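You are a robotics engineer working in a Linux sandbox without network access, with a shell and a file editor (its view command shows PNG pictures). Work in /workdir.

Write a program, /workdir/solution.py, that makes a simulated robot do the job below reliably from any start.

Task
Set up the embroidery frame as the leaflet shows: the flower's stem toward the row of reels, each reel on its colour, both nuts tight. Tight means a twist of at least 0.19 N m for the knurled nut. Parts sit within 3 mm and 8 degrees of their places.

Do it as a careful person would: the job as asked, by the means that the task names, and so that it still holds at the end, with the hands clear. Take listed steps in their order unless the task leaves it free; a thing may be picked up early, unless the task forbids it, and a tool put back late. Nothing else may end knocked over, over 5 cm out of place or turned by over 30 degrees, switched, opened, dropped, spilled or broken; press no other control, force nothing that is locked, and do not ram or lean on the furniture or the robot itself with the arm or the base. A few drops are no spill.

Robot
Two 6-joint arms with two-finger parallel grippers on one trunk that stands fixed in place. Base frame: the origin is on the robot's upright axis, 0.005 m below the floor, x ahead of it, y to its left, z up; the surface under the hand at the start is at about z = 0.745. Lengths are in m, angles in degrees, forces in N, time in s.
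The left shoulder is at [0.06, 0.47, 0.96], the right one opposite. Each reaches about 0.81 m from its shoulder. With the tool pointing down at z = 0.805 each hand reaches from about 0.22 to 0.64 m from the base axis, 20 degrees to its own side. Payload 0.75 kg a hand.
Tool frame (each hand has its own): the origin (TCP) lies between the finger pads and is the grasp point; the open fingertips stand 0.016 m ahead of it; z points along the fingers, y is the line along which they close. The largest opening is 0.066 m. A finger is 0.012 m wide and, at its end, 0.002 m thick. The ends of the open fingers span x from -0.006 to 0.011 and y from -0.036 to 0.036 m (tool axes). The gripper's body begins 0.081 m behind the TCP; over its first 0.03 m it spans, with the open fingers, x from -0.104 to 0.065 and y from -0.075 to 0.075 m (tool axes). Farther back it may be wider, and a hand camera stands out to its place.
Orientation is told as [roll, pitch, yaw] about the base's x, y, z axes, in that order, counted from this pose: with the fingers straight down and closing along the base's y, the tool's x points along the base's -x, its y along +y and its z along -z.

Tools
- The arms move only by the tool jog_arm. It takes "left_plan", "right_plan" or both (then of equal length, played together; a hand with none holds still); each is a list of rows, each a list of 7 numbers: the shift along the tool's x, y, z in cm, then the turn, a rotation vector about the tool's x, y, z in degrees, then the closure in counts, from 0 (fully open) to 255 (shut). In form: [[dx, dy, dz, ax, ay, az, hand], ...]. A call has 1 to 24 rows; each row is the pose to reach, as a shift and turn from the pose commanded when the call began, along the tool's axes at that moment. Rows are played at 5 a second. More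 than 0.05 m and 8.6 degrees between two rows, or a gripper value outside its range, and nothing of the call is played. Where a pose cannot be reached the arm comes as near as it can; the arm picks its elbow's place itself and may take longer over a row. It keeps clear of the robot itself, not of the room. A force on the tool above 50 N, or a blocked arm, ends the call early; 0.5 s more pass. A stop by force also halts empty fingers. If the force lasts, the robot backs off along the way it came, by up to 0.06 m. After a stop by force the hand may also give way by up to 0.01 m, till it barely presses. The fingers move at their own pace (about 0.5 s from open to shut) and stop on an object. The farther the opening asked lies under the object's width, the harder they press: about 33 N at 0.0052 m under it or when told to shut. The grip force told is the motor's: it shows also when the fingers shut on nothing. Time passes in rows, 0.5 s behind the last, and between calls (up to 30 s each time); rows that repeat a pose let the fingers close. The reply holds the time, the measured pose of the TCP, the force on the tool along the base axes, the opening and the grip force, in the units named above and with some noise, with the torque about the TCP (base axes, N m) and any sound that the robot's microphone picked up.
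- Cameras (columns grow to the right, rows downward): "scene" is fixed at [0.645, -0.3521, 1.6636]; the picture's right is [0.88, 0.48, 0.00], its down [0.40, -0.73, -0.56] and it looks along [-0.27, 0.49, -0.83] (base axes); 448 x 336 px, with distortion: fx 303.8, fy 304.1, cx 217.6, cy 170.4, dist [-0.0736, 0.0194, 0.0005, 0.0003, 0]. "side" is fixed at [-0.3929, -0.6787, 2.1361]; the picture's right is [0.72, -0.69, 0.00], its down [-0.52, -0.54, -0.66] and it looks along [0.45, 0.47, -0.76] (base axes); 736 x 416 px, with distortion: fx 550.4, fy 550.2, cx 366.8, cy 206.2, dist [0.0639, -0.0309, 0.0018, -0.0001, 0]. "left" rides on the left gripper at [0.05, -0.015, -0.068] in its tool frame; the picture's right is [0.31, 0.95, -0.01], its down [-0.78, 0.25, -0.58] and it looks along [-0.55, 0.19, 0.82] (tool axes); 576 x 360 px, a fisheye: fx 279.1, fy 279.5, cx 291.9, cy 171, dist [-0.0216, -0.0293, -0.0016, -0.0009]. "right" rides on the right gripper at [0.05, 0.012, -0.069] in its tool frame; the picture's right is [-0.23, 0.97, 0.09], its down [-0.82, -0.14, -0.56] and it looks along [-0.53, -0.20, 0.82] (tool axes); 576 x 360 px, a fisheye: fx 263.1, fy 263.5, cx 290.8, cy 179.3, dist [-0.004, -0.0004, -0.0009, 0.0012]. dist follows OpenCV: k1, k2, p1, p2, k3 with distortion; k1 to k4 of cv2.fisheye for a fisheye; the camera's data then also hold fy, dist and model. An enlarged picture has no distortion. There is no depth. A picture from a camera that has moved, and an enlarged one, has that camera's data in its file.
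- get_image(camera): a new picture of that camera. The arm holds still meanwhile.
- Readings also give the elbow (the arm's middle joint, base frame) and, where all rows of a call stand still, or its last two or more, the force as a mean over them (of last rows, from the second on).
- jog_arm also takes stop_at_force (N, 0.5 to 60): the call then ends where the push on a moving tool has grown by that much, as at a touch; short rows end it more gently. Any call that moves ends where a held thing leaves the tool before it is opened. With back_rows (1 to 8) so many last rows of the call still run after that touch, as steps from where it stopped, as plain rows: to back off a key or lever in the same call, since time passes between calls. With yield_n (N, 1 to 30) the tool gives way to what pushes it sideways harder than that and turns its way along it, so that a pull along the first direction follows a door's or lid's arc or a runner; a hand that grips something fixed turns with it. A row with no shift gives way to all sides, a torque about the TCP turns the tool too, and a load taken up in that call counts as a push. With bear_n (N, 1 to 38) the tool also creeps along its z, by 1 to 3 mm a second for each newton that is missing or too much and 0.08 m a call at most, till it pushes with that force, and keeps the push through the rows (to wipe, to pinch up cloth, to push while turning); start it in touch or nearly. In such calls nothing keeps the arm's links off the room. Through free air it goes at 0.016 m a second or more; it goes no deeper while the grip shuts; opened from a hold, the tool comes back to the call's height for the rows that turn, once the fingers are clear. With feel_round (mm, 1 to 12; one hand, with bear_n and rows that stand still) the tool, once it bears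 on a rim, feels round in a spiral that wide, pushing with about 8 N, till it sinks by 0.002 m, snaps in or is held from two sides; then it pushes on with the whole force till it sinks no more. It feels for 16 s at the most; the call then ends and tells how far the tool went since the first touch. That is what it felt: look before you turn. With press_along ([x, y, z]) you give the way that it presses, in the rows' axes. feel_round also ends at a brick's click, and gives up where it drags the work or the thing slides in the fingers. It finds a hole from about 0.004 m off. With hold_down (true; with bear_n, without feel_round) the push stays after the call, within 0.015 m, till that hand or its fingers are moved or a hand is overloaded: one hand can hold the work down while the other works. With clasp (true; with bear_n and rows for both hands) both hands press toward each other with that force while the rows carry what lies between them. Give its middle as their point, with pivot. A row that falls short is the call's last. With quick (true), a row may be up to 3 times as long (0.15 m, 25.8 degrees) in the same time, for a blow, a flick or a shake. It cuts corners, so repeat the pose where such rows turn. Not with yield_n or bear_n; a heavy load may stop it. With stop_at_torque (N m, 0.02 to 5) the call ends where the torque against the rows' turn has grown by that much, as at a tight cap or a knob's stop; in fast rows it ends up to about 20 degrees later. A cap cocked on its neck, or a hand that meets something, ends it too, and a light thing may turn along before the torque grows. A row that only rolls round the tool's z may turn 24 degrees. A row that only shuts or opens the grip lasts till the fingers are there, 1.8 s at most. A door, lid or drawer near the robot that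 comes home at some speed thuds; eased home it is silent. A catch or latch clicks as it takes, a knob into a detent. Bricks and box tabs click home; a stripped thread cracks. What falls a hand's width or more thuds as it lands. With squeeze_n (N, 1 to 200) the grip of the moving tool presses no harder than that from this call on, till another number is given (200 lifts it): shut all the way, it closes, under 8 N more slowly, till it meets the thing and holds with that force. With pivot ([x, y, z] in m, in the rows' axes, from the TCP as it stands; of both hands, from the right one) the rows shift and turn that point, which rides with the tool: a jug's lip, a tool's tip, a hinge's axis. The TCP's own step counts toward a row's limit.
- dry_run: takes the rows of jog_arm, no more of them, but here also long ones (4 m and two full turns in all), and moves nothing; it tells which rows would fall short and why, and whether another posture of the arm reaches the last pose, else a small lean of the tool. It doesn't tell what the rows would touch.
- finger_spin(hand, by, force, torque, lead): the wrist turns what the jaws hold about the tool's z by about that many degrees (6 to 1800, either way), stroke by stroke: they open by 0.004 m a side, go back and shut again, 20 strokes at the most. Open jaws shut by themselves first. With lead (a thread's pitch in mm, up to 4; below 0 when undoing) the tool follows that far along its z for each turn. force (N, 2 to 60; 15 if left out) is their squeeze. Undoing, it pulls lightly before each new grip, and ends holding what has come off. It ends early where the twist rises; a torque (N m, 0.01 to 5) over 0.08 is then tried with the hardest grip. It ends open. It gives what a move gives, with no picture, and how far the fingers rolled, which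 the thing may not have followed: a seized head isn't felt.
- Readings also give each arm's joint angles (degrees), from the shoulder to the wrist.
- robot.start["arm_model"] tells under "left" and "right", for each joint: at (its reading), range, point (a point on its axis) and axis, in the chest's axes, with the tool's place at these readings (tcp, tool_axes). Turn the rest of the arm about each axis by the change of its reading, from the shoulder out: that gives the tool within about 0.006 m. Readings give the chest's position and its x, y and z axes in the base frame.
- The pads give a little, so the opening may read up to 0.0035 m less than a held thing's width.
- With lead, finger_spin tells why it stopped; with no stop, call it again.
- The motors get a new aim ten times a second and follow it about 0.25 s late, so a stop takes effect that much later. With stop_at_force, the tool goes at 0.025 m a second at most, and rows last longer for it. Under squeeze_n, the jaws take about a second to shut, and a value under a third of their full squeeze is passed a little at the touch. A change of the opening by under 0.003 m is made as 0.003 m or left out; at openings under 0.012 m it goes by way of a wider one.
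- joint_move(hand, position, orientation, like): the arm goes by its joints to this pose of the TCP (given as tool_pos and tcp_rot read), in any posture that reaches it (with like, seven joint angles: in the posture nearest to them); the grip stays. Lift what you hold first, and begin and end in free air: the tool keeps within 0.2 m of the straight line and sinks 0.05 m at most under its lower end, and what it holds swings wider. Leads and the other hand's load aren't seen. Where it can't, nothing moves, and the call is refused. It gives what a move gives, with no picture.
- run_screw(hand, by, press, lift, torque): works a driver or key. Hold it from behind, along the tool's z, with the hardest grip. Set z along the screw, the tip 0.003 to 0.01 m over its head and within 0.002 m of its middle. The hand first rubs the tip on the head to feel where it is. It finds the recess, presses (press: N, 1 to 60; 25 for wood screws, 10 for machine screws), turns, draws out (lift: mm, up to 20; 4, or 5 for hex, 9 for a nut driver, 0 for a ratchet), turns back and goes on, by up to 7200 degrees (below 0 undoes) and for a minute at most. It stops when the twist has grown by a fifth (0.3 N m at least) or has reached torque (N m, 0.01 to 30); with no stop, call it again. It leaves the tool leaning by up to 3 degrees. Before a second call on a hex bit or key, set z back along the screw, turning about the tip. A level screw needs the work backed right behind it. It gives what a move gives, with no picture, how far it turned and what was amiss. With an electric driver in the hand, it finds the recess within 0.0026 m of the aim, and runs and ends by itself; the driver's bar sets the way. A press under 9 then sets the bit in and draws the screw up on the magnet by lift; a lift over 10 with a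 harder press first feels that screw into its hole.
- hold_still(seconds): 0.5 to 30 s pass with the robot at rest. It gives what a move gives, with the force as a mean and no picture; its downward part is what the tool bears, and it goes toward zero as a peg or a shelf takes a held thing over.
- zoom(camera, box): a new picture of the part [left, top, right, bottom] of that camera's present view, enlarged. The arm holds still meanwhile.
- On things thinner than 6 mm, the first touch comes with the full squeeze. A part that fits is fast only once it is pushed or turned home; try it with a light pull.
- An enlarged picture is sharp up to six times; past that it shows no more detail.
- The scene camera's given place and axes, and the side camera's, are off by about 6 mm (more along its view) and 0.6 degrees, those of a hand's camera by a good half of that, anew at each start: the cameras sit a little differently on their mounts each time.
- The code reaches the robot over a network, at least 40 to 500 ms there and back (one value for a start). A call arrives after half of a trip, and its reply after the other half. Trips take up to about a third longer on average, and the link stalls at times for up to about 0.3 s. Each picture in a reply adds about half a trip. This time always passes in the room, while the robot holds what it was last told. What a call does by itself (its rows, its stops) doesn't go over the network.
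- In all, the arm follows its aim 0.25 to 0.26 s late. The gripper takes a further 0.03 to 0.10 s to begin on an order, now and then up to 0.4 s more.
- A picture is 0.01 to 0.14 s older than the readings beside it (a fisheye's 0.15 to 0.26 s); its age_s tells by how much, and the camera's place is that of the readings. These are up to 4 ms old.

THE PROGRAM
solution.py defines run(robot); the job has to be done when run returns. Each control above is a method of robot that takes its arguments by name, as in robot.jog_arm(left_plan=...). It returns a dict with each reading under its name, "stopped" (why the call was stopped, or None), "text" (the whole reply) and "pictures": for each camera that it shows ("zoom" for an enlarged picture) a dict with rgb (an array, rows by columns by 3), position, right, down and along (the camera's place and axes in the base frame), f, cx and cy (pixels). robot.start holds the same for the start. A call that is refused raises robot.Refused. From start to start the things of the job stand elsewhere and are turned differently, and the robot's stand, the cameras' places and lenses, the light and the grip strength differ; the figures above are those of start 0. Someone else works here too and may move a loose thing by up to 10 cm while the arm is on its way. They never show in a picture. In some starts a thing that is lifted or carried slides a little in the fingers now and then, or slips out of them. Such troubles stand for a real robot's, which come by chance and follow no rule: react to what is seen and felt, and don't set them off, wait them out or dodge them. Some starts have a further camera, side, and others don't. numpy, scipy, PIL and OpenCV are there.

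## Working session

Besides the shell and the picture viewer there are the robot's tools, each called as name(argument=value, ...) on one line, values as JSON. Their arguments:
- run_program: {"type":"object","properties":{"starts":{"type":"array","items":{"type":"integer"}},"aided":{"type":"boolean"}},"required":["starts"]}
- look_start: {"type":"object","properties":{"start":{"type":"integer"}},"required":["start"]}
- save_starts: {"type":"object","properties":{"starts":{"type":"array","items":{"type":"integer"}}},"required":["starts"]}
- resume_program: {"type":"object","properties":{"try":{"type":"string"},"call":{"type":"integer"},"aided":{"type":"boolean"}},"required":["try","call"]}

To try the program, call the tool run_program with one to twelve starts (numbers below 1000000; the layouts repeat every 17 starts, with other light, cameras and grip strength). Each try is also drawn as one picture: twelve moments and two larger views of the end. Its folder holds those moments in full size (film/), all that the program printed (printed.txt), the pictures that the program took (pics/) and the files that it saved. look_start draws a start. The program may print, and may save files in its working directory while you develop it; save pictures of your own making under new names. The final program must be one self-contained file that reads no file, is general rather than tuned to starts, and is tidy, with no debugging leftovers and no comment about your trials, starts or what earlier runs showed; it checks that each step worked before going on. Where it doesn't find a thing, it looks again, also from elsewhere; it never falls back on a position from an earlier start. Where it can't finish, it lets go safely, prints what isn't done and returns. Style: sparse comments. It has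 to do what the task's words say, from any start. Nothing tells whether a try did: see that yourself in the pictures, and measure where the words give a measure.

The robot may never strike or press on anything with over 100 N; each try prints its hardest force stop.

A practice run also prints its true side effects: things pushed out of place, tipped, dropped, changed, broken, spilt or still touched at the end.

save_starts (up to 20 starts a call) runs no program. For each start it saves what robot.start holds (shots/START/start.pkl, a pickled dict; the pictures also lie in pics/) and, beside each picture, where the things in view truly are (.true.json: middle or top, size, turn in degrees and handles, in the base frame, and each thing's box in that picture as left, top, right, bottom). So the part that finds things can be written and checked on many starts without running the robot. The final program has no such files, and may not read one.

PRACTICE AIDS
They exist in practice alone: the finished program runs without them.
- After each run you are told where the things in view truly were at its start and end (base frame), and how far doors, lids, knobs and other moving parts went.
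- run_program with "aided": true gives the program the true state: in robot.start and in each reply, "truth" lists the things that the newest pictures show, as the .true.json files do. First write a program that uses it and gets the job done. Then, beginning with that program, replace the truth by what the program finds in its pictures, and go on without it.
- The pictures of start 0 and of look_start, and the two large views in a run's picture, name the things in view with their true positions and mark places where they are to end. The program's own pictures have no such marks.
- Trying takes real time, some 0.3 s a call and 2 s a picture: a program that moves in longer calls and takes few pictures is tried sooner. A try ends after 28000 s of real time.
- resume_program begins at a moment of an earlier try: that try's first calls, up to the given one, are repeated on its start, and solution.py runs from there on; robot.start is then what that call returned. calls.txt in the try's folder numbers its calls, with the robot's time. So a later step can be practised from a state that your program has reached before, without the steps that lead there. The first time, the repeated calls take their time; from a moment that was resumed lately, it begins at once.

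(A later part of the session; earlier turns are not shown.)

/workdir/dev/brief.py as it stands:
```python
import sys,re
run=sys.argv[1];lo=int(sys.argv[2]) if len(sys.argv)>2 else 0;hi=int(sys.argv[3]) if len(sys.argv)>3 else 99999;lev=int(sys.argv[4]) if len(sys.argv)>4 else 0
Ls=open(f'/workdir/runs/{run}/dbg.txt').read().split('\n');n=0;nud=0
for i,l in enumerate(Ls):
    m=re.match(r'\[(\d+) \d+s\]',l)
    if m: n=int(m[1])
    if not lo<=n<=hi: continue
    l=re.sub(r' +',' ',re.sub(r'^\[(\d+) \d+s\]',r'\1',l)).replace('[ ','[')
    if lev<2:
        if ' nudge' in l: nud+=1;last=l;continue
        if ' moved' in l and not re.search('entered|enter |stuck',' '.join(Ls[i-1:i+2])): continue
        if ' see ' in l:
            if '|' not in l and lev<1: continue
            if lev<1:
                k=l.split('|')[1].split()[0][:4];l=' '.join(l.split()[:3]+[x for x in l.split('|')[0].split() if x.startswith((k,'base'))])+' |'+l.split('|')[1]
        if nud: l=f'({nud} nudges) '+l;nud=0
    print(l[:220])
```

run_program(starts=[2,4,5,6,7,8,9,11,13,14,15,16], aided=true)

```text
start 2: the program ran to its end; ended at 214 s after 108 calls; force stops 0; side effects: none; picture: runs/018_start2/film.png
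truly, at the start (base frame, m): hoop frame base middle [0.48, -0.008, 0.79], turned -108.0 degrees; frame post middle [0.293, -0.093, 0.76], turned 7.0 degrees; frame post middle [0.206, -0.373, 0.76], turned 160.0 degrees; hoop cradle middle [0.377, 0.298, 0.747], turned -96.0 degrees; hooped flower embroidery middle [0.461, -0.249, 0.745], turned -171.0 degrees; clamp ring middle [0.725, 0.225, 0.742], turned -38.0 degrees; pink floss reel middle [0.34, -0.237, 0.755], turned -144.0 degrees; green floss reel middle [0.254, -0.276, 0.755], turned 14.0 degrees; yellow floss reel middle [0.45, -0.446, 0.755], turned 149.0 degrees; pincushion middle [0.427, -0.391, 0.754], turned -172.0 degrees; knurled nut middle [0.364, -0.399, 0.744], turned -169.0 degrees; knurled nut middle [0.27, -0.36, 0.744], turned 40.0 degrees; embroidery frame leaflet middle [0.677, -0.216, 0.87], turned -100.0 degrees
truly, at the end (base frame, m): hoop frame base middle [0.481, -0.007, 0.79], turned -108.0 degrees; frame post middle [0.293, -0.093, 0.76], turned 7.0 degrees; frame post middle [0.206, -0.373, 0.76], turned 160.0 degrees; hoop cradle middle [0.377, 0.298, 0.747], turned -96.0 degrees; hooped flower embroidery middle [0.461, -0.249, 0.745], turned -171.0 degrees; clamp ring middle [0.725, 0.225, 0.742], turned -38.0 degrees; pink floss reel middle [0.443, 0.103, 0.777], turned -45.0 degrees; green floss reel middle [0.43, 0.063, 0.777], turned -79.0 degrees; yellow floss reel middle [0.45, -0.446, 0.755], turned 149.0 degrees; pincushion middle [0.427, -0.391, 0.754], turned -172.0 degrees; knurled nut middle [0.364, -0.399, 0.744], turned -169.0 degrees; knurled nut middle [0.27, -0.36, 0.744], turned 40.0 degrees; pencil cup middle [0.514, 0.514, 0.785], turned -66.0 degrees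; bead box middle [0.483, 0.709, 0.746], turned 87.0 degrees
  File "solution.py", line 1499, in pick
    raise Trouble(f'the {body.kind} is not where it was')
<run_path>.Trouble: the yellow is not where it was

calls 108, real 154 s, cpu 16 s

start 4: the program ran to its end; ended at 465 s after 261 calls; force stops 0; side effects: hf post0 is still touched; picture: runs/018_start4/film.png
truly, at the start (base frame, m): hoop frame base middle [0.433, 0.048, 0.803], turned -79.0 degrees; frame post middle [0.56, -0.117, 0.768], turned -84.0 degrees; frame post middle [0.35, -0.311, 0.768], turned -62.0 degrees; hoop cradle middle [0.307, 0.343, 0.752], turned -105.0 degrees; hooped flower embroidery middle [0.611, 0.35, 0.749], turned 108.0 degrees; clamp ring middle [0.496, -0.264, 0.746], turned 124.0 degrees; yellow floss reel middle [0.304, -0.137, 0.761], turned 2.0 degrees; green floss reel middle [0.491, -0.126, 0.761], turned 28.0 degrees; pink floss reel middle [0.257, -0.218, 0.761], turned -65.0 degrees; pincushion middle [0.352, -0.174, 0.761], turned -43.0 degrees; knurled nut middle [0.362, -0.239, 0.749], turned -19.0 degrees; knurled nut middle [0.283, -0.33, 0.749], turned -133.0 degrees; embroidery frame leaflet middle [0.697, -0.055, 0.874], turned -88.0 degrees
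truly, at the end (base frame, m): hoop frame base middle [0.433, 0.048, 0.803], turned -79.0 degrees; frame post middle [0.488, -0.039, 0.883], turned -58.0 degrees; frame post middle [0.449, 0.151, 0.794], turned 9.0 degrees; hoop cradle middle [0.307, 0.343, 0.752], turned -105.0 degrees; hooped flower embroidery middle [0.611, 0.35, 0.749], turned 108.0 degrees; clamp ring middle [0.496, -0.264, 0.746], turned 124.0 degrees; yellow floss reel middle [0.333, 0.137, 0.787], turned -32.0 degrees; green floss reel middle [0.342, 0.091, 0.787], turned 54.0 degrees; pink floss reel middle [0.351, 0.043, 0.787], turned -143.0 degrees; pincushion middle [0.374, -0.045, 0.786], turned -32.0 degrees; knurled nut middle [0.362, -0.239, 0.749], turned -19.0 degrees; knurled nut middle [0.283, -0.33, 0.749], turned -133.0 degrees; embroidery frame leaflet middle [0.697, -0.055, 0.874], turned -88.0 degrees
e "solution.py", line 1561, in pass_thread
    raise Trouble(f'the {body.kind} catches on the rods')
<run_path>.Trouble: the post catches on the rods

calls 261, real 382 s, cpu 25 s

start 5: the program ran to its end; ended at 1307 s after 666 calls; force stops 0; side effects: none; picture: runs/018_start5/film.png
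truly, at the start (base frame, m): hoop frame base middle [0.412, 0.07, 0.796], turned 172.0 degrees; frame post middle [0.41, -0.308, 0.761], turned -61.0 degrees; frame post middle [0.388, -0.146, 0.761], turned -18.0 degrees; hoop cradle middle [0.361, 0.332, 0.745], turned -106.0 degrees; hooped flower embroidery middle [0.513, -0.183, 0.743], turned -63.0 degrees; clamp ring middle [0.567, 0.362, 0.74], turned -46.0 degrees; green floss reel middle [0.397, -0.209, 0.755], turned 39.0 degrees; yellow floss reel middle [0.306, -0.108, 0.755], turned 176.0 degrees; pink floss reel middle [0.376, -0.371, 0.755], turned -121.0 degrees; pincushion middle [0.323, -0.287, 0.754], turned -2.0 degrees; knurled nut middle [0.396, -0.253, 0.743], turned 138.0 degrees; knurled nut middle [0.471, -0.3, 0.743], turned -12.0 degrees; embroidery frame leaflet middle [0.726, -0.061, 0.867], turned -90.0 degrees
truly, at the end (base frame, m): hoop frame base middle [0.413, 0.073, 0.796], turned 172.0 degrees; frame post middle [0.313, 0.053, 0.787], turned -39.0 degrees; frame post middle [0.503, 0.025, 0.787], turned 36.0 degrees; hoop cradle middle [0.408, 0.038, 0.825], turned -8.0 degrees; hooped flower embroidery middle [0.409, 0.038, 0.827], turned 172.0 degrees; clamp ring middle [0.409, 0.038, 0.841], turned -8.0 degrees; green floss reel middle [0.531, 0.137, 0.781], turned 31.0 degrees; yellow floss reel middle [0.483, 0.144, 0.781], turned -162.0 degrees; pink floss reel middle [0.436, 0.151, 0.781], turned -92.0 degrees; pincushion middle [0.345, 0.159, 0.78], turned 79.0 degrees; knurled nut middle [0.313, 0.052, 0.854], turned 58.0 degrees; knurled nut middle [0.504, 0.025, 0.854], turned -105.0 degrees; black thread cone middle [0.499, -0.511, 0.796], turned -155.0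 degrees; blank card middle [0.361, -0.663, 0.748], turned -81.0 degrees; embroidery frame leaflet middle [0.726, -0.061, 0.867], turned -90.0 degrees
calls 666, real 1428 s, cpu 49 s

start 6: the program ran to its end; ended at 379 s after 186 calls; force stops 0; side effects: none; picture: runs/018_start6/film.png
truly, at the start (base frame, m): hoop frame base middle [0.42, 0.202, 0.788], turned -75.0 degrees; frame post middle [0.304, -0.047, 0.757], turned -108.0 degrees; frame post middle [0.595, -0.139, 0.757], turned -97.0 degrees; hoop cradle middle [0.306, 0.451, 0.743], turned -89.0 degrees; hooped flower embroidery middle [0.599, 0.521, 0.741], turned -41.0 degrees; clamp ring middle [0.523, -0.012, 0.738], turned 54.0 degrees; yellow floss reel middle [0.349, -0.081, 0.752], turned -66.0 degrees; pink floss reel middle [0.487, -0.147, 0.752], turned 4.0 degrees; green floss reel middle [0.419, -0.071, 0.752], turned 140.0 degrees; pincushion middle [0.406, -0.161, 0.751], turned -94.0 degrees; knurled nut middle [0.288, 0.047, 0.741], turned -172.0 degrees; knurled nut middle [0.338, -0.163, 0.741], turned -30.0 degrees; embroidery frame leaflet middle [0.73, 0.144, 0.866], turned -82.0 degrees; pencil cup middle [0.328, 0.708, 0.781], turned -125.0 degrees
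truly, at the end (base frame, m): hoop frame base middle [0.42, 0.202, 0.788], turned -75.0 degrees; frame post middle [0.304, -0.047, 0.757], turned -108.0 degrees; frame post middle [0.595, -0.139, 0.757], turned -97.0 degrees; hoop cradle middle [0.306, 0.451, 0.743], turned -89.0 degrees; hooped flower embroidery middle [0.599, 0.521, 0.741], turned -41.0 degrees; clamp ring middle [0.523, -0.012, 0.738], turned 54.0 degrees; yellow floss reel middle [0.324, 0.276, 0.775], turned -108.0 degrees; pink floss reel middle [0.336, 0.234, 0.775], turned -59.0 degrees; green floss reel middle [0.347, 0.193, 0.775], turned -115.0 degrees; pincushion middle [0.373, 0.116, 0.774], turned -19.0 degrees; knurled nut middle [0.288, 0.047, 0.741], turned -172.0 degrees; knurled nut middle [0.338, -0.163, 0.741], turned -30.0 degrees; pencil cup middle [0.328, 0.708, 0.781], turned -125.0 degrees
lution.py", line 1594, in place
    raise Trouble(f'the {body.kind} is not where it was put')
<run_path>.Trouble: the cushion is not where it was put

calls 186, real 260 s, cpu 23 s

start 7: the program ran to its end; ended at 1272 s after 690 calls; force stops 0; side effects: none; picture: runs/018_start7/film.png
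truly, at the start (base frame, m): hoop frame base middle [0.471, 0.04, 0.791], turned -102.0 degrees; frame post middle [0.43, -0.326, 0.759], turned 98.0 degrees; frame post middle [0.372, -0.151, 0.759], turned -13.0 degrees; hoop cradle middle [0.391, 0.332, 0.744], turned -96.0 degrees; hooped flower embroidery middle [0.504, -0.199, 0.742], turned -67.0 degrees; clamp ring middle [0.658, 0.327, 0.739], turned -174.0 degrees; green floss reel middle [0.272, -0.307, 0.753], turned 37.0 degrees; pink floss reel middle [0.337, -0.119, 0.753], turned -121.0 degrees; yellow floss reel middle [0.328, -0.185, 0.753], turned -130.0 degrees; pincushion middle [0.295, -0.231, 0.752], turned 2.0 degrees; knurled nut middle [0.283, -0.09, 0.741], turned 99.0 degrees; knurled nut middle [0.349, -0.278, 0.741], turned -170.0 degrees; embroidery frame leaflet middle [0.718, -0.057, 0.867], turned -96.0 degrees
truly, at the end (base frame, m): hoop frame base middle [0.468, 0.039, 0.791], turned -99.0 degrees; frame post middle [0.486, -0.053, 0.782], turned 150.0 degrees; frame post middle [0.514, 0.122, 0.782], turned -7.0 degrees; hoop cradle middle [0.5, 0.034, 0.817], turned 81.0 degrees; hooped flower embroidery middle [0.5, 0.034, 0.819], turned -99.0 degrees; clamp ring middle [0.5, 0.034, 0.832], turned 81.0 degrees; green floss reel middle [0.41, 0.147, 0.776], turned 87.0 degrees; pink floss reel middle [0.403, 0.104, 0.776], turned -145.0 degrees; yellow floss reel middle [0.396, 0.06, 0.776], turned -49.0 degrees; pincushion middle [0.386, -0.023, 0.776], turned -7.0 degrees; knurled nut middle [0.513, 0.122, 0.844], turned 157.0 degrees; knurled nut middle [0.486, -0.053, 0.844], turned -79.0 degrees; embroidery frame leaflet middle [0.718, -0.057, 0.867], turned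 -96.0 degrees; black thread cone middle [0.423, 0.607, 0.794], turned -134.0 degrees
calls 690, real 1365 s, cpu 48 s

start 8: the program ran to its end; ended at 324 s after 166 calls; force stops 0; side effects: none; picture: runs/018_start8/film.png
truly, at the start (base frame, m): hoop frame base middle [0.463, 0.057, 0.808], turned -99.0 degrees; frame post middle [0.415, -0.317, 0.774], turned -176.0 degrees; frame post middle [0.388, -0.241, 0.774], turned 95.0 degrees; hoop cradle middle [0.4, 0.357, 0.758], turned -98.0 degrees; hooped flower embroidery middle [0.528, -0.195, 0.756], turned -105.0 degrees; clamp ring middle [0.592, 0.307, 0.753], turned -107.0 degrees; yellow floss reel middle [0.563, -0.357, 0.767], turned 157.0 degrees; green floss reel middle [0.288, -0.342, 0.767], turned 160.0 degrees; pink floss reel middle [0.406, -0.186, 0.767], turned 174.0 degrees; pincushion middle [0.393, -0.369, 0.767], turned 24.0 degrees; knurled nut middle [0.333, -0.174, 0.755], turned -129.0 degrees; knurled nut middle [0.351, -0.329, 0.755], turned 59.0 degrees; embroidery frame leaflet middle [0.739, -0.067, 0.88], turned -90.0 degrees
truly, at the end (base frame, m): hoop frame base middle [0.463, 0.057, 0.808], turned -99.0 degrees; frame post middle [0.415, -0.317, 0.774], turned -176.0 degrees; frame post middle [0.388, -0.241, 0.774], turned 95.0 degrees; hoop cradle middle [0.4, 0.357, 0.758], turned -98.0 degrees; hooped flower embroidery middle [0.528, -0.195, 0.756], turned -105.0 degrees; clamp ring middle [0.592, 0.307, 0.753], turned -107.0 degrees; yellow floss reel middle [0.401, 0.174, 0.793], turned -76.0 degrees; green floss reel middle [0.394, 0.127, 0.793], turned 61.0 degrees; pink floss reel middle [0.386, 0.081, 0.793], turned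 -104.0 degrees; pincushion middle [0.375, -0.009, 0.792], turned -15.0 degrees; knurled nut middle [0.333, -0.174, 0.755], turned -129.0 degrees; knurled nut middle [0.351, -0.329, 0.755], turned 59.0 degrees; blank card middle [0.382, -0.673, 0.76], turned -89.0 degrees; embroidery frame leaflet middle [0.739, -0.067, 0.88], turned -90.0 degrees
lution.py", line 1594, in place
    raise Trouble(f'the {body.kind} is not where it was put')
<run_path>.Trouble: the cushion is not where it was put

calls 166, real 230 s, cpu 20 s

start 9: the program ran to its end; ended at 304 s after 107 calls; force stops 0; side effects: none; picture: runs/018_start9/film.png
truly, at the start (base frame, m): hoop frame base middle [0.379, 0.101, 0.794], turned -84.0 degrees; frame post middle [0.318, -0.097, 0.765], turned 16.0 degrees; frame post middle [0.357, -0.204, 0.765], turned -48.0 degrees; hoop cradle middle [0.265, 0.37, 0.751], turned -108.0 degrees; hooped flower embroidery middle [0.464, -0.101, 0.749], turned 17.0 degrees; clamp ring middle [0.503, 0.391, 0.746], turned 35.0 degrees; yellow floss reel middle [0.365, -0.143, 0.759], turned 95.0 degrees; green floss reel middle [0.501, 0.201, 0.759], turned -135.0 degrees; pink floss reel middle [0.547, -0.242, 0.759], turned -99.0 degrees; pincushion middle [0.385, -0.322, 0.758], turned 2.0 degrees; knurled nut middle [0.37, -0.267, 0.748], turned -90.0 degrees; knurled nut middle [0.524, -0.172, 0.748], turned 14.0 degrees; embroidery frame leaflet middle [0.676, 0.082, 0.874], turned -78.0 degrees
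truly, at the end (base frame, m): hoop frame base middle [0.379, 0.101, 0.794], turned -84.0 degrees; frame post middle [0.318, -0.097, 0.765], turned 16.0 degrees; frame post middle [0.357, -0.204, 0.765], turned -48.0 degrees; hoop cradle middle [0.265, 0.37, 0.751], turned -108.0 degrees; hooped flower embroidery middle [0.464, -0.101, 0.749], turned 17.0 degrees; clamp ring middle [0.503, 0.391, 0.746], turned 35.0 degrees; yellow floss reel middle [0.365, -0.143, 0.759], turned 95.0 degrees; green floss reel middle [0.501, 0.201, 0.759], turned -135.0 degrees; pink floss reel middle [0.547, -0.242, 0.759], turned -99.0 degrees; pincushion middle [0.385, -0.322, 0.758], turned 2.0 degrees; knurled nut middle [0.37, -0.267, 0.748], turned -90.0 degrees; knurled nut middle [0.524, -0.172, 0.748], turned 14.0 degrees; pencil cup middle [0.628, -0.358, 0.789], turned -166.0 degrees
line 1690, in install
    raise Trouble(f'the {step.body.kind} does not stay at its place')
<run_path>.Trouble: the yellow does not stay at its place

calls 107, real 168 s, cpu 16 s

start 11: the program ran to its end; ended at 1050 s after 557 calls; force stops 0; side effects: none; picture: runs/018_start11/film.png
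truly, at the start (base frame, m): hoop frame base middle [0.453, -0.122, 0.789], turned -78.0 degrees; frame post middle [0.39, -0.531, 0.757], turned -85.0 degrees; frame post middle [0.52, -0.526, 0.757], turned -98.0 degrees; hoop cradle middle [0.362, 0.163, 0.743], turned -83.0 degrees; hooped flower embroidery middle [0.6, -0.316, 0.74], turned -85.0 degrees; clamp ring middle [0.559, 0.218, 0.737], turned 109.0 degrees; pink floss reel middle [0.414, -0.312, 0.751], turned -68.0 degrees; green floss reel middle [0.479, -0.337, 0.751], turned -157.0 degrees; yellow floss reel middle [0.43, -0.418, 0.751], turned -93.0 degrees; pincushion middle [0.634, -0.223, 0.751], turned 20.0 degrees; knurled nut middle [0.646, -0.488, 0.74], turned 38.0 degrees; knurled nut middle [0.567, -0.489, 0.74], turned 162.0 degrees
truly, at the end (base frame, m): hoop frame base middle [0.452, -0.126, 0.789], turned -80.0 degrees; frame post middle [0.498, -0.208, 0.781], turned -43.0 degrees; frame post middle [0.469, -0.033, 0.781], turned -16.0 degrees; hoop cradle middle [0.483, -0.12, 0.815], turned -81.0 degrees; hooped flower embroidery middle [0.483, -0.12, 0.817], turned -80.0 degrees; clamp ring middle [0.483, -0.121, 0.83], turned 99.0 degrees; pink floss reel middle [0.362, -0.041, 0.775], turned -50.0 degrees; green floss reel middle [0.369, -0.085, 0.775], turned -133.0 degrees; yellow floss reel middle [0.376, -0.129, 0.775], turned -38.0 degrees; pincushion middle [0.395, -0.21, 0.774], turned 74.0 degrees; knurled nut middle [0.498, -0.208, 0.843], turned 52.0 degrees; knurled nut middle [0.468, -0.033, 0.843], turned -142.0 degrees; embroidery frame leaflet middle [0.763, -0.17, 0.865], turned -80.0 degrees; chalk box middle [0.362, 0.61, 0.754], turned -164.0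 degrees; bead box middle [0.253, 0.591, 0.741], turned -72.0 degrees; mailer leaflet middle [0.631, 0.586, 0.865], turned -80.0 degrees
truly, parts that move: pink mailer right inner wall turns from 90 (shut) to 0 (open) degrees: 0 at the start, 0 to 0 on the way, 0 at the end
calls 557, real 1337 s, cpu 57 s

start 13: the program ran to its end; ended at 474 s after 316 calls; force stops 0; side effects: hf cradle is still touched; picture: runs/018_start13/film.png
truly, at the start (base frame, m): hoop frame base middle [0.447, 0.178, 0.802], turned -97.0 degrees; frame post middle [0.284, -0.088, 0.77], turned -93.0 degrees; frame post middle [0.278, 0.121, 0.77], turned -174.0 degrees; hoop cradle middle [0.384, 0.432, 0.755], turned -66.0 degrees; hooped flower embroidery middle [0.49, -0.115, 0.753], turned -48.0 degrees; clamp ring middle [0.63, 0.424, 0.75], turned 165.0 degrees; yellow floss reel middle [0.26, -0.183, 0.764], turned -55.0 degrees; pink floss reel middle [0.51, -0.265, 0.764], turned 118.0 degrees; green floss reel middle [0.318, -0.039, 0.764], turned 47.0 degrees; pincushion middle [0.369, -0.126, 0.763], turned -174.0 degrees; knurled nut middle [0.286, 0.046, 0.753], turned 99.0 degrees; knurled nut middle [0.312, -0.182, 0.753], turned -85.0 degrees; embroidery frame leaflet middle [0.714, 0.028, 0.878], turned -95.0 degrees
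truly, at the end (base frame, m): hoop frame base middle [0.447, 0.178, 0.802], turned -97.0 degrees; frame post middle [0.469, 0.086, 0.794], turned -54.0 degrees; frame post middle [0.489, 0.263, 0.794], turned -135.0 degrees; hoop cradle middle [0.479, 0.172, 0.869], turned -103.0 degrees; hooped flower embroidery middle [0.49, -0.115, 0.753], turned -48.0 degrees; clamp ring middle [0.63, 0.424, 0.75], turned 165.0 degrees; yellow floss reel middle [0.385, 0.285, 0.788], turned 45.0 degrees; pink floss reel middle [0.38, 0.24, 0.788], turned 172.0 degrees; green floss reel middle [0.375, 0.197, 0.788], turned 56.0 degrees; pincushion middle [0.368, 0.113, 0.787], turned 164.0 degrees; knurled nut middle [0.286, 0.046, 0.753], turned 99.0 degrees; knurled nut middle [0.312, -0.182, 0.753], turned -85.0 degrees; embroidery frame leaflet middle [0.714, 0.028, 0.878], turned -95.0 degrees; blank card middle [0.36, -0.606, 0.758], turned -60.0 degrees
(*a,**k)
  File "solution.py", line 1545, in enter
    raise Trouble(f'the {body.kind} does not go on')
<run_path>.Trouble: the cradle does not go on

calls 316, real 395 s, cpu 31 s

start 14: the program ran to its end; ended at 374 s after 172 calls; force stops 0; side effects: none; picture: runs/018_start14/film.png
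truly, at the start (base frame, m): hoop frame base middle [0.405, 0.166, 0.805], turned -89.0 degrees; frame post middle [0.339, -0.16, 0.772], turned -85.0 degrees; frame post middle [0.248, -0.085, 0.772], turned -98.0 degrees; hoop cradle middle [0.262, 0.444, 0.756], turned -94.0 degrees; hooped flower embroidery middle [0.478, -0.103, 0.754], turned -63.0 degrees; clamp ring middle [0.58, 0.434, 0.751], turned 39.0 degrees; yellow floss reel middle [0.224, -0.008, 0.765], turned 143.0 degrees; green floss reel middle [0.43, -0.231, 0.765], turned -125.0 degrees; pink floss reel middle [0.24, 0.081, 0.765], turned -117.0 degrees; pincushion middle [0.351, -0.051, 0.765], turned -86.0 degrees; knurled nut middle [0.225, -0.24, 0.754], turned -134.0 degrees; knurled nut middle [0.335, -0.27, 0.754], turned -113.0 degrees; grey thread cone middle [0.387, 0.673, 0.804], turned -76.0 degrees; embroidery frame leaflet middle [0.653, 0.059, 0.878], turned -89.0 degrees
truly, at the end (base frame, m): hoop frame base middle [0.405, 0.166, 0.805], turned -89.0 degrees; frame post middle [0.339, -0.16, 0.772], turned -85.0 degrees; frame post middle [0.248, -0.085, 0.772], turned -98.0 degrees; hoop cradle middle [0.262, 0.444, 0.756], turned -94.0 degrees; hooped flower embroidery middle [0.478, -0.103, 0.754], turned -63.0 degrees; clamp ring middle [0.58, 0.434, 0.751], turned 39.0 degrees; yellow floss reel middle [0.325, 0.27, 0.791], turned -81.0 degrees; green floss reel middle [0.326, 0.223, 0.791], turned -96.0 degrees; pink floss reel middle [0.327, 0.176, 0.791], turned 4.0 degrees; pincushion middle [0.332, 0.086, 0.79], turned -40.0 degrees; knurled nut middle [0.225, -0.24, 0.754], turned -134.0 degrees; knurled nut middle [0.335, -0.27, 0.754], turned -113.0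 degrees; grey thread cone middle [0.387, 0.673, 0.804], turned -76.0 degrees; embroidery frame leaflet middle [0.653, 0.059, 0.878], turned -89.0 degrees
lution.py", line 1594, in place
    raise Trouble(f'the {body.kind} is not where it was put')
<run_path>.Trouble: the cushion is not where it was put

calls 172, real 256 s, cpu 20 s

start 15: the program ran to its end; ended at 678 s after 388 calls; force stops 0; side effects: hf nut0 is still touched; picture: runs/018_start15/film.png
truly, at the start (base frame, m): hoop frame base middle [0.415, 0.02, 0.79], turned 104.0 degrees; frame post middle [0.379, -0.378, 0.757], turned 65.0 degrees; frame post middle [0.322, -0.167, 0.757], turned -49.0 degrees; hoop cradle middle [0.266, 0.283, 0.742], turned -77.0 degrees; hooped flower embroidery middle [0.562, -0.221, 0.74], turned -37.0 degrees; clamp ring middle [0.513, 0.276, 0.736], turned 17.0 degrees; yellow floss reel middle [0.449, -0.377, 0.751], turned 85.0 degrees; pink floss reel middle [0.363, -0.246, 0.751], turned -118.0 degrees; green floss reel middle [0.421, -0.322, 0.751], turned -36.0 degrees; pincushion middle [0.542, 0.162, 0.75], turned 21.0 degrees; knurled nut middle [0.383, -0.16, 0.739], turned -107.0 degrees; knurled nut middle [0.528, -0.344, 0.739], turned -34.0 degrees
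truly, at the end (base frame, m): hoop frame base middle [0.417, 0.016, 0.79], turned 106.0 degrees; frame post middle [0.36, 0.096, 0.782], turned -175.0 degrees; frame post middle [0.41, -0.083, 0.782], turned -62.0 degrees; hoop cradle middle [0.385, 0.007, 0.818], turned -74.0 degrees; hooped flower embroidery middle [0.387, 0.007, 0.82], turned 105.0 degrees; clamp ring middle [0.385, 0.007, 0.834], turned -74.0 degrees; yellow floss reel middle [0.519, -0.062, 0.776], turned 160.0 degrees; pink floss reel middle [0.507, -0.017, 0.776], turned -143.0 degrees; green floss reel middle [0.495, 0.028, 0.776], turned 81.0 degrees; pincushion middle [0.467, 0.109, 0.775], turned 38.0 degrees; knurled nut middle [0.41, -0.082, 0.855], turned 150.0 degrees; knurled nut middle [0.528, -0.344, 0.739], turned -34.0 degrees; embroidery frame leaflet middle [0.717, -0.017, 0.864], turned -78.0 degrees; chalk box middle [0.293, 0.751, 0.76], turned -68.0 degrees; mailer leaflet middle [0.562, 0.735, 0.864], turned -78.0 degrees
r=f(*a,**k)
  File "solution.py", line 1545, in enter
    raise Trouble(f'the {body.kind} does not go on')
<run_path>.Trouble: the nut does not go on

calls 388, real 603 s, cpu 31 s

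start 16: the program ran to its end; ended at 308 s after 185 calls; force stops 0; side effects: hf post0 is still touched; picture: runs/018_start16/film.png
truly, at the start (base frame, m): hoop frame base middle [0.398, 0.057, 0.799], turned -85.0 degrees; frame post middle [0.32, -0.203, 0.764], turned -74.0 degrees; frame post middle [0.259, -0.319, 0.764], turned -86.0 degrees; hoop cradle middle [0.279, 0.317, 0.748], turned -96.0 degrees; hooped flower embroidery middle [0.49, -0.2, 0.746], turned -53.0 degrees; clamp ring middle [0.502, 0.352, 0.743], turned 42.0 degrees; yellow floss reel middle [0.359, -0.177, 0.758], turned -51.0 degrees; pink floss reel middle [0.346, -0.242, 0.758], turned -92.0 degrees; green floss reel middle [0.232, -0.123, 0.758], turned 39.0 degrees; pincushion middle [0.396, -0.356, 0.757], turned -76.0 degrees; knurled nut middle [0.461, -0.393, 0.745], turned 170.0 degrees; knurled nut middle [0.464, -0.316, 0.745], turned 128.0 degrees; embroidery frame leaflet middle [0.663, -0.062, 0.87], turned -87.0 degrees
truly, at the end (base frame, m): hoop frame base middle [0.398, 0.057, 0.799], turned -85.0 degrees; frame post middle [0.423, 0.157, 0.876], turned 22.0 degrees; frame post middle [0.259, -0.319, 0.764], turned -86.0 degrees; hoop cradle middle [0.279, 0.317, 0.748], turned -96.0 degrees; hooped flower embroidery middle [0.49, -0.2, 0.746], turned -53.0 degrees; clamp ring middle [0.502, 0.352, 0.743], turned 42.0 degrees; yellow floss reel middle [0.308, 0.157, 0.783], turned 102.0 degrees; pink floss reel middle [0.312, 0.109, 0.783], turned -116.0 degrees; green floss reel middle [0.316, 0.061, 0.783], turned -91.0 degrees; pincushion middle [0.33, -0.029, 0.782], turned -41.0 degrees; knurled nut middle [0.461,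 -0.393, 0.745], turned 170.0 degrees; knurled nut middle [0.464, -0.316, 0.745], turned 128.0 degrees; embroidery frame leaflet middle [0.663, -0.062, 0.87], turned -87.0 degrees; blank card middle [0.344, -0.705, 0.75], turned -70.0 degrees
e "solution.py", line 1561, in pass_thread
    raise Trouble(f'the {body.kind} catches on the rods')
<run_path>.Trouble: the post catches on the rods

calls 185, real 274 s, cpu 20 s
```

```bash
cd /workdir && for s in 5 7 11; do echo == $s; grep -E "TROUBLE|stroke|stop True|TIPPED|TEXT|REFUSED" -B0 runs/018_start$s/dbg.txt | cut -c1-200; grep -E "turn [0-9]+ 0.29" -A8 runs/018_start$s/dbg.txt | grep "seat error"; done; grep -E " turn " runs/018_start11/dbg.txt | head -12| cut -c1-200; cat runs/018_start5/printed.txt | tail -5; ls runs/018_start5
```

```text
== 5
[409 719s] stroke left tilt 33 16
--
[537 1012s] turn 120 0.13 stop True w 0.0262 Tz -0.45 before ((0.854, -89.0, 0), ([0.415, 0.07], 172.0))
--
[546 1021s] turn 21 0.29 stop True w 0.0267 Tz -0.42 before ((0.854, -104.0, 0), ([0.414, 0.072], 172.0))
--
[581 1079s] stroke left tilt -9 44
--
[603 1142s] turn 330 0.13 stop True w 0.0262 Tz -0.11 before ((0.861, 31.0, 0), ([0.414, 0.072], 172.0))
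--
[656 1295s] turn 330 0.13 stop True w 0.0262 Tz -0.33 before ((0.854, 91.0, 0), ([0.414, 0.072], 172.0))
--
[662 1302s] turn 21 0.29 stop True w 0.0262 Tz -0.11 before ((0.854, 60.0, 0), ([0.413, 0.073], 172.0))
[550 1026s] seat error [-0.1 -0.1  0.1 -0.   0.   0. ] True
[666 1307s] seat error [0.1 0.2 0.6 0.5 0.1 0. ] True
== 7
[176 311s] TROUBLE the post is not where it was
--
[431 722s] stroke left tilt -0 43
--
[501 906s] turn 322 0.13 stop True w 0.024 Tz -0.25 before ((0.844, -67.0, 0), ([0.472, 0.044], -101.0))
--
[510 923s] turn 21 0.29 stop True w 0.024 Tz -0.06 before ((0.844, 156.0, 0), ([0.47, 0.045], -100.0))
--
[548 987s] stroke right tilt 26 21
--
[663 1236s] turn 158 0.13 stop True w 0.024 Tz -0.41 before ((0.844, -48.0, 0), ([0.472, 0.042], -101.0))
--
[678 1257s] turn 158 0.13 stop True w 0.024 Tz -0.55 before ((0.844, -83.0, 0), ([0.471, 0.041], -101.0))
--
[686 1268s] turn 21 0.29 stop True w 0.024 Tz -0.21 before ((0.844, -78.0, 0), ([0.468, 0.039], -99.0))
[514 927s] seat error [-0.1  0.2 -0.2 -0.4  0.2 -0. ] True
[690 1272s] seat error [ 0.2 -0.  -0.2  0.2  0.3 -0. ] True
== 11
[318 530s] stroke right tilt 18 20
--
[422 762s] turn 150 0.13 stop True w 0.024 Tz -0.22 before ((0.843, -129.0, 0), ([0.452, -0.123], -79.0))
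--
[447 793s] turn 150 0.13 stop True w 0.024 Tz -0.14 before ((0.843, -141.0, 0), ([0.452, -0.123], -80.0))
--
[455 804s] turn 21 0.29 stop True w 0.024 Tz -0.13 before ((0.843, -141.0, 0), ([0.451, -0.123], -80.0))
--
[484 849s] stroke right tilt -9 44
--
[545 1034s] turn 330 0.13 stop True w 0.024 Tz -0.33 before ((0.843, 93.0, 0), ([0.452, -0.126], -80.0))
--
[553 1046s] turn 21 0.29 stop True w 0.024 Tz 0.04 before ((0.843, 54.0, 0), ([0.452, -0.126], -80.0))
[459 808s] seat error [-0.1  0.3 -0.3  0.5 -0.2  0. ] True
[557 1050s] seat error [ 0.6  0.   0.5  0.3  0.3 -0. ] True
[315 526s] turn 68 0.13 stop False w 0.024 Tz 0.18 before ((0.85, -125.0, 0), ([0.453, -0.127], -78.0))
[326 550s] turn 150 0.13 stop False w 0.024 Tz 0.13 before ((0.85, 168.0, 0), ([0.453, -0.127], -78.0))
[331 565s] turn 150 0.13 stop False w 0.024 Tz 0.14 before ((0.849, 19.0, 0), ([0.453, -0.127], -78.0))
[347 588s] turn 150 0.13 stop False w 0.024 Tz 0.12 before ((0.849, -131.0, 0), ([0.453, -0.126], -78.0))
[357 607s] turn 150 0.13 stop False w 0.024 Tz 0.13 before ((0.848, 79.0, 0), ([0.453, -0.127], -78.0))
[364 622s] turn 150 0.13 stop False w 0.024 Tz 0.13 before ((0.848, -71.0, 0), ([0.453, -0.126], -79.0))
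[372 638s] turn 150 0.13 stop False w 0.024 Tz -0.05 before ((0.847, 140.0, 0), ([0.452, -0.126], -78.0))
[379 652s] turn 150 0.13 stop False w 0.024 Tz 0.13 before ((0.847, -11.0, 0), ([0.451, -0.127], -78.0))
[384 667s] turn 150 0.13 stop False w 0.024 Tz 0.1 before ((0.846, -160.0, 0), ([0.452, -0.126], -78.0))
[389 681s] turn 150 0.13 stop False w 0.024 Tz 0.13 before ((0.846, 49.0, 0), ([0.452, -0.125], -79.0))
[394 696s] turn 150 0.13 stop False w 0.024 Tz 0.15 before ((0.845, -100.0, 0), ([0.452, -0.125], -79.0))
[399 710s] turn 150 0.13 stop False w 0.024 Tz 0.15 before ((0.845, 110.0, 0), ([0.452, -0.124], -79.0))
calls 666, real 1428 s, cpu 49 s
calls.txt
dbg.txt
film
film.png
log.pkl
pics
printed.txt
snap.pkl
solution.py
```

```bash
cd /workdir && for s in 2 9; do echo == $s; grep -E "found|TROUBLE|anchor|carry" runs/018_start$s/dbg.txt | cut -c1-150; done; cat dev/show.py
```

```text
== 2
[7 15s]   anchor side True
[7 15s]   found leaflet 
[8 15s]   anchor scene True
[10 21s]   anchor left True
[10 21s]   found ring ring err [ 0.  -1.  -0.4] tilt 0.0/0 yaw 142.2/-38.0
[10 21s]   found hoop hoop err [-0.1  0.  -0.7] tilt 0.0/0 yaw -173.9/-171.0
[10 21s]   found yellow yellow err [-84.8 657.5  -0.5] tilt 0.0/0
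[10 21s]   found post post err [0.7 0.7 0. ] tilt 0.0/0
[12 28s]   found cradle cradle err [ 0.7  0.4 -0.6] tilt 0.0/0 yaw 84.0/-96.0
[16 39s]   found cushion cushion err [-0.4 -1.  -0.3] tilt 0.0/0
[16 39s]   found pink pink err [-1.1  0.9 -0.5] tilt 0.0/0
[20 52s]   anchor right True
[22 56s]   found post post err [0.7 0.5 0. ] tilt 0.0/0
[22 56s]   found nut nut err [-0.6  0.6 -0.2] tilt 0.0/0
[22 56s]   found nut nut err [-0.1  0.3 -0.2] tilt 0.0/0
[28 70s]   found green green err [ 0.4 -0.2 -0.5] tilt 0.0/0
[28 70s] carry pink right cost 2.0 tilt 33 True [0.442, 0.099, 0.758]
[53 108s] carry green right cost 1.4 tilt 26 True [0.43, 0.062, 0.759]
[81 153s] carry yellow left cost 1.2 tilt 18 True [0.417, 0.023, 0.759]
[90 177s] TROUBLE the yellow is not where it was
    self.pick(body, carry)
== 9
[7 16s]   anchor side False
[8 16s]   anchor scene False
[10 21s]   anchor left True
[10 21s]   found leaflet 
[10 21s]   found ring ring err [21.  -0.1 -1.7] tilt 0.0/0 yaw 32.2/35.0
[10 21s]   found hoop hoop err [-9.2 -9.4 -1.9] tilt 0.0/0 yaw 15.1/17.0
[10 21s]   found pink pink err [-16.4 -16.1  -1.4] tilt 0.0/0
[10 21s]   found green green err [ 8.7 -4.8 -1.4] tilt 0.0/0
[10 21s]   found nut nut err [-13.  -14.4  -1.3] tilt 0.0/0
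[12 28s]   found cradle cradle err [-4.8 -1.7 -1.8] tilt 0.0/0 yaw 69.0/-108.0
[16 37s]   found post post err [-8.7 -1.4 -1.6] tilt 0.0/0
[20 51s]   anchor right True
[22 55s]   found nut nut err [-10.4  -5.8  -1.1] tilt 0.0/0
[26 66s]   found yellow yellow err [-7.1 -2.4 -1. ] tilt 0.0/0
[26 66s]   found post post err [-8.5 -2.7 -1.4] tilt 0.0/0
[28 71s]   found cushion cushion err [-9.1 -4.4 -0.7] tilt 0.0/0
[28 71s] carry yellow left cost 2.5 tilt -33 True [0.316, 0.188, 0.759]
[35 92s] TROUBLE the yellow is not where it was
[43 114s]   found yellow yellow err [-6.8 -1.7 -0.9] tilt 0.0/0
[43 114s] carry yellow left cost 2.5 tilt -33 True [0.316, 0.188, 0.76]
[49 132s] TROUBLE the yellow is not where it was
[57 154s]   found yellow yellow err [-6.7 -1.7 -0.9] tilt 0.0/0
[57 154s] carry yellow left cost 2.5 tilt -33 True [0.316, 0.188, 0.76]
[63 172s] TROUBLE the yellow is not where it was
[69 190s]   found yellow yellow err [-6.5 -1.6 -0.9] tilt 0.0/0
[69 190s] carry yellow left cost 2.5 tilt -33 True [0.316, 0.188, 0.76]
[75 209s] TROUBLE the yellow is not where it was
[81 227s]   found yellow yellow err [-6.6 -1.5 -0.9] tilt 0.0/0
[81 227s] carry yellow left cost 2.4 tilt -33 True [0.316, 0.187, 0.76]
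[87 246s] TROUBLE the yellow is not where it was
[95 268s]   found yellow yellow err [-6.9 -1.6 -0.9] tilt 0.0/0
[95 268s] carry yellow left cost 2.4 tilt -33 True [0.316, 0.187, 0.76]
[101 286s] TROUBLE the yellow is not where it was
[107 304s]   found yellow yellow err [-6.6 -1.5 -0.9] tilt 0.0/0
[107 304s] TROUBLE the yellow does not stay at its place
# usage: show.py run idx... [-raw] [-z]
exec(open('/workdir/dev/off.py').read())
ims=[];tags=[]
for a in sys.argv[1:]:
    if a[0]=='-': continue
    if '_' in a: run=a;L=load(run);S=snaps(run);continue
    i=int(a);w=world_of(S['pic',i]);sh=shot_of(L,i)
    if '-pre' not in sys.argv: print(i,fmt(w.observe(sh)))
    ims.append(cv2.resize(sh.rgb,None,fx=2,fy=2) if '-raw' in sys.argv else draw(w,sh,2));tags.append(f'{run} {i}')
    if '-c' in sys.argv and sh.model=='fisheye': ims[-1]=ims[-1][100:560,250:900]
c=2 if len(ims)<=4 else 3
mont(ims,'/workdir/pics/show.png',c,1500//c,(1060 if '-c' in sys.argv else 940)//c,tags)
```

```bash
cd /workdir && export OMP_NUM_THREADS=1 OPENBLAS_NUM_THREADS=1 && python3 dev/brief.py 018_start9 0 44 1 | cut -c1-200; python3 dev/show.py 018_start9 7 8 12 35 018_start2 16 90
```

```text
7 anchor side False
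8 anchor scene False
10 anchor left True
10 see left base:0.82/247 left:0.94/47
10 found leaflet 
10 found ring ring err [21. -0.1 -1.7] tilt 0.0/0 yaw 32.2/35.0
10 found hoop hoop err [-9.2 -9.4 -1.9] tilt 0.0/0 yaw 15.1/17.0
10 found pink pink err [-16.4 -16.1 -1.4] tilt 0.0/0
10 found green green err [8.7 -4.8 -1.4] tilt 0.0/0
10 found nut nut err [-13. -14.4 -1.3] tilt 0.0/0
12 see left base:0.12/165 ring:0.11/92 hoop:0.21/81 pink:0.16/11 gree:0.10/28 nut:0.16/10 left:0.96/48
12 found cradle cradle err [-4.8 -1.7 -1.8] tilt 0.0/0 yaw 69.0/-108.0
14 see left base:0.72/33 crad:0.21/63 ring:0.10/215 gree:0.01/22 left:0.92/47
16 see left base:0.80/387 crad:0.16/261 ring:0.90/2 hoop:0.80/28 gree:0.74/28 left:0.88/47
16 found post post err [-8.7 -1.4 -1.6] tilt 0.0/0
20 anchor right True
20 see right base:0.63/309 crad:0.14/62 ring:0.69/109 hoop:0.76/129 pink:0.85/30 gree:0.68/30 post:0.64/3 nut:0.69/20 righ:0.96/43
22 see right base:0.71/257 crad:0.19/105 ring:0.59/75 hoop:0.71/132 gree:0.63/21 post:0.45/29 nut:0.51/12 righ:0.59/30
22 found nut nut err [-10.4 -5.8 -1.1] tilt 0.0/0
24 see right base:0.79/58 hoop:0.74/121 pink:0.76/26 nut:0.58/20 righ:0.92/47
26 see right base:0.60/412 crad:0.11/138 ring:0.56/43 hoop:0.70/70 gree:0.68/28 post:0.52/34 righ:0.94/48
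26 found yellow yellow err [-7.1 -2.4 -1. ] tilt 0.0/0
26 found post post err [-8.5 -2.7 -1.4] tilt 0.0/0
28 see right base:0.50/3 hoop:0.55/63 pink:0.76/30 post:0.45/31 nut:0.64/20 nut:0.54/20 righ:0.96/47
28 found cushion cushion err [-9.1 -4.4 -0.7] tilt 0.0/0
28 === MARK advance yellow
28 carry yellow left cost 2.5 tilt -33 True [0.316, 0.188, 0.759]
34 grip left 34.9 -> 35.1 0.1
35 see left base:0.09/3 hoop:0.05/79 cush:0.12/33 yell:0.04/45 post:0.02/53 post:0.11/58 nut:0.12/29 left:0.94/50
35 TROUBLE the yellow is not where it was
39 grip left 66.0 -> 65.9 0.1
41 see right base:0.63/172 ring:0.43/95 hoop:0.67/148 cush:0.45/25 gree:0.61/21 post:0.51/31 post:0.47/32 nut:0.51/16 nut:0.55/22 righ:0.97/47
43 see right base:0.72/275 crad:0.26/99 ring:0.53/83 hoop:0.76/101 pink:0.67/35 gree:0.61/18 post:0.52/33 post:0.50/38 nut:0.49/20 nut:0.57/3 righ:0.91/42
43 found yellow yellow err [-6.8 -1.7 -0.9] tilt 0.0/0
43 === MARK advance yellow
43 carry yellow left cost 2.5 tilt -33 True [0.316, 0.188, 0.76]
7 
8 
12 base:0.12/165 ring:0.11/92 hoop:0.21/81 pink:0.16/11 green:0.10/28 nut:0.16/10 left:0.96/48
35 base:0.09/3 hoop:0.05/79 cushion:0.12/33 yellow:0.04/45 post:0.02/53 post:0.11/58 nut:0.12/29 left:0.94/50
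16 base:0.81/419 cradle:0.76/134 ring:0.71/32 hoop:0.77/80 yellow:0.13/27 left:0.94/47
90 yellow:0.14/46 cradle:0.78/306 left:0.72/45
```

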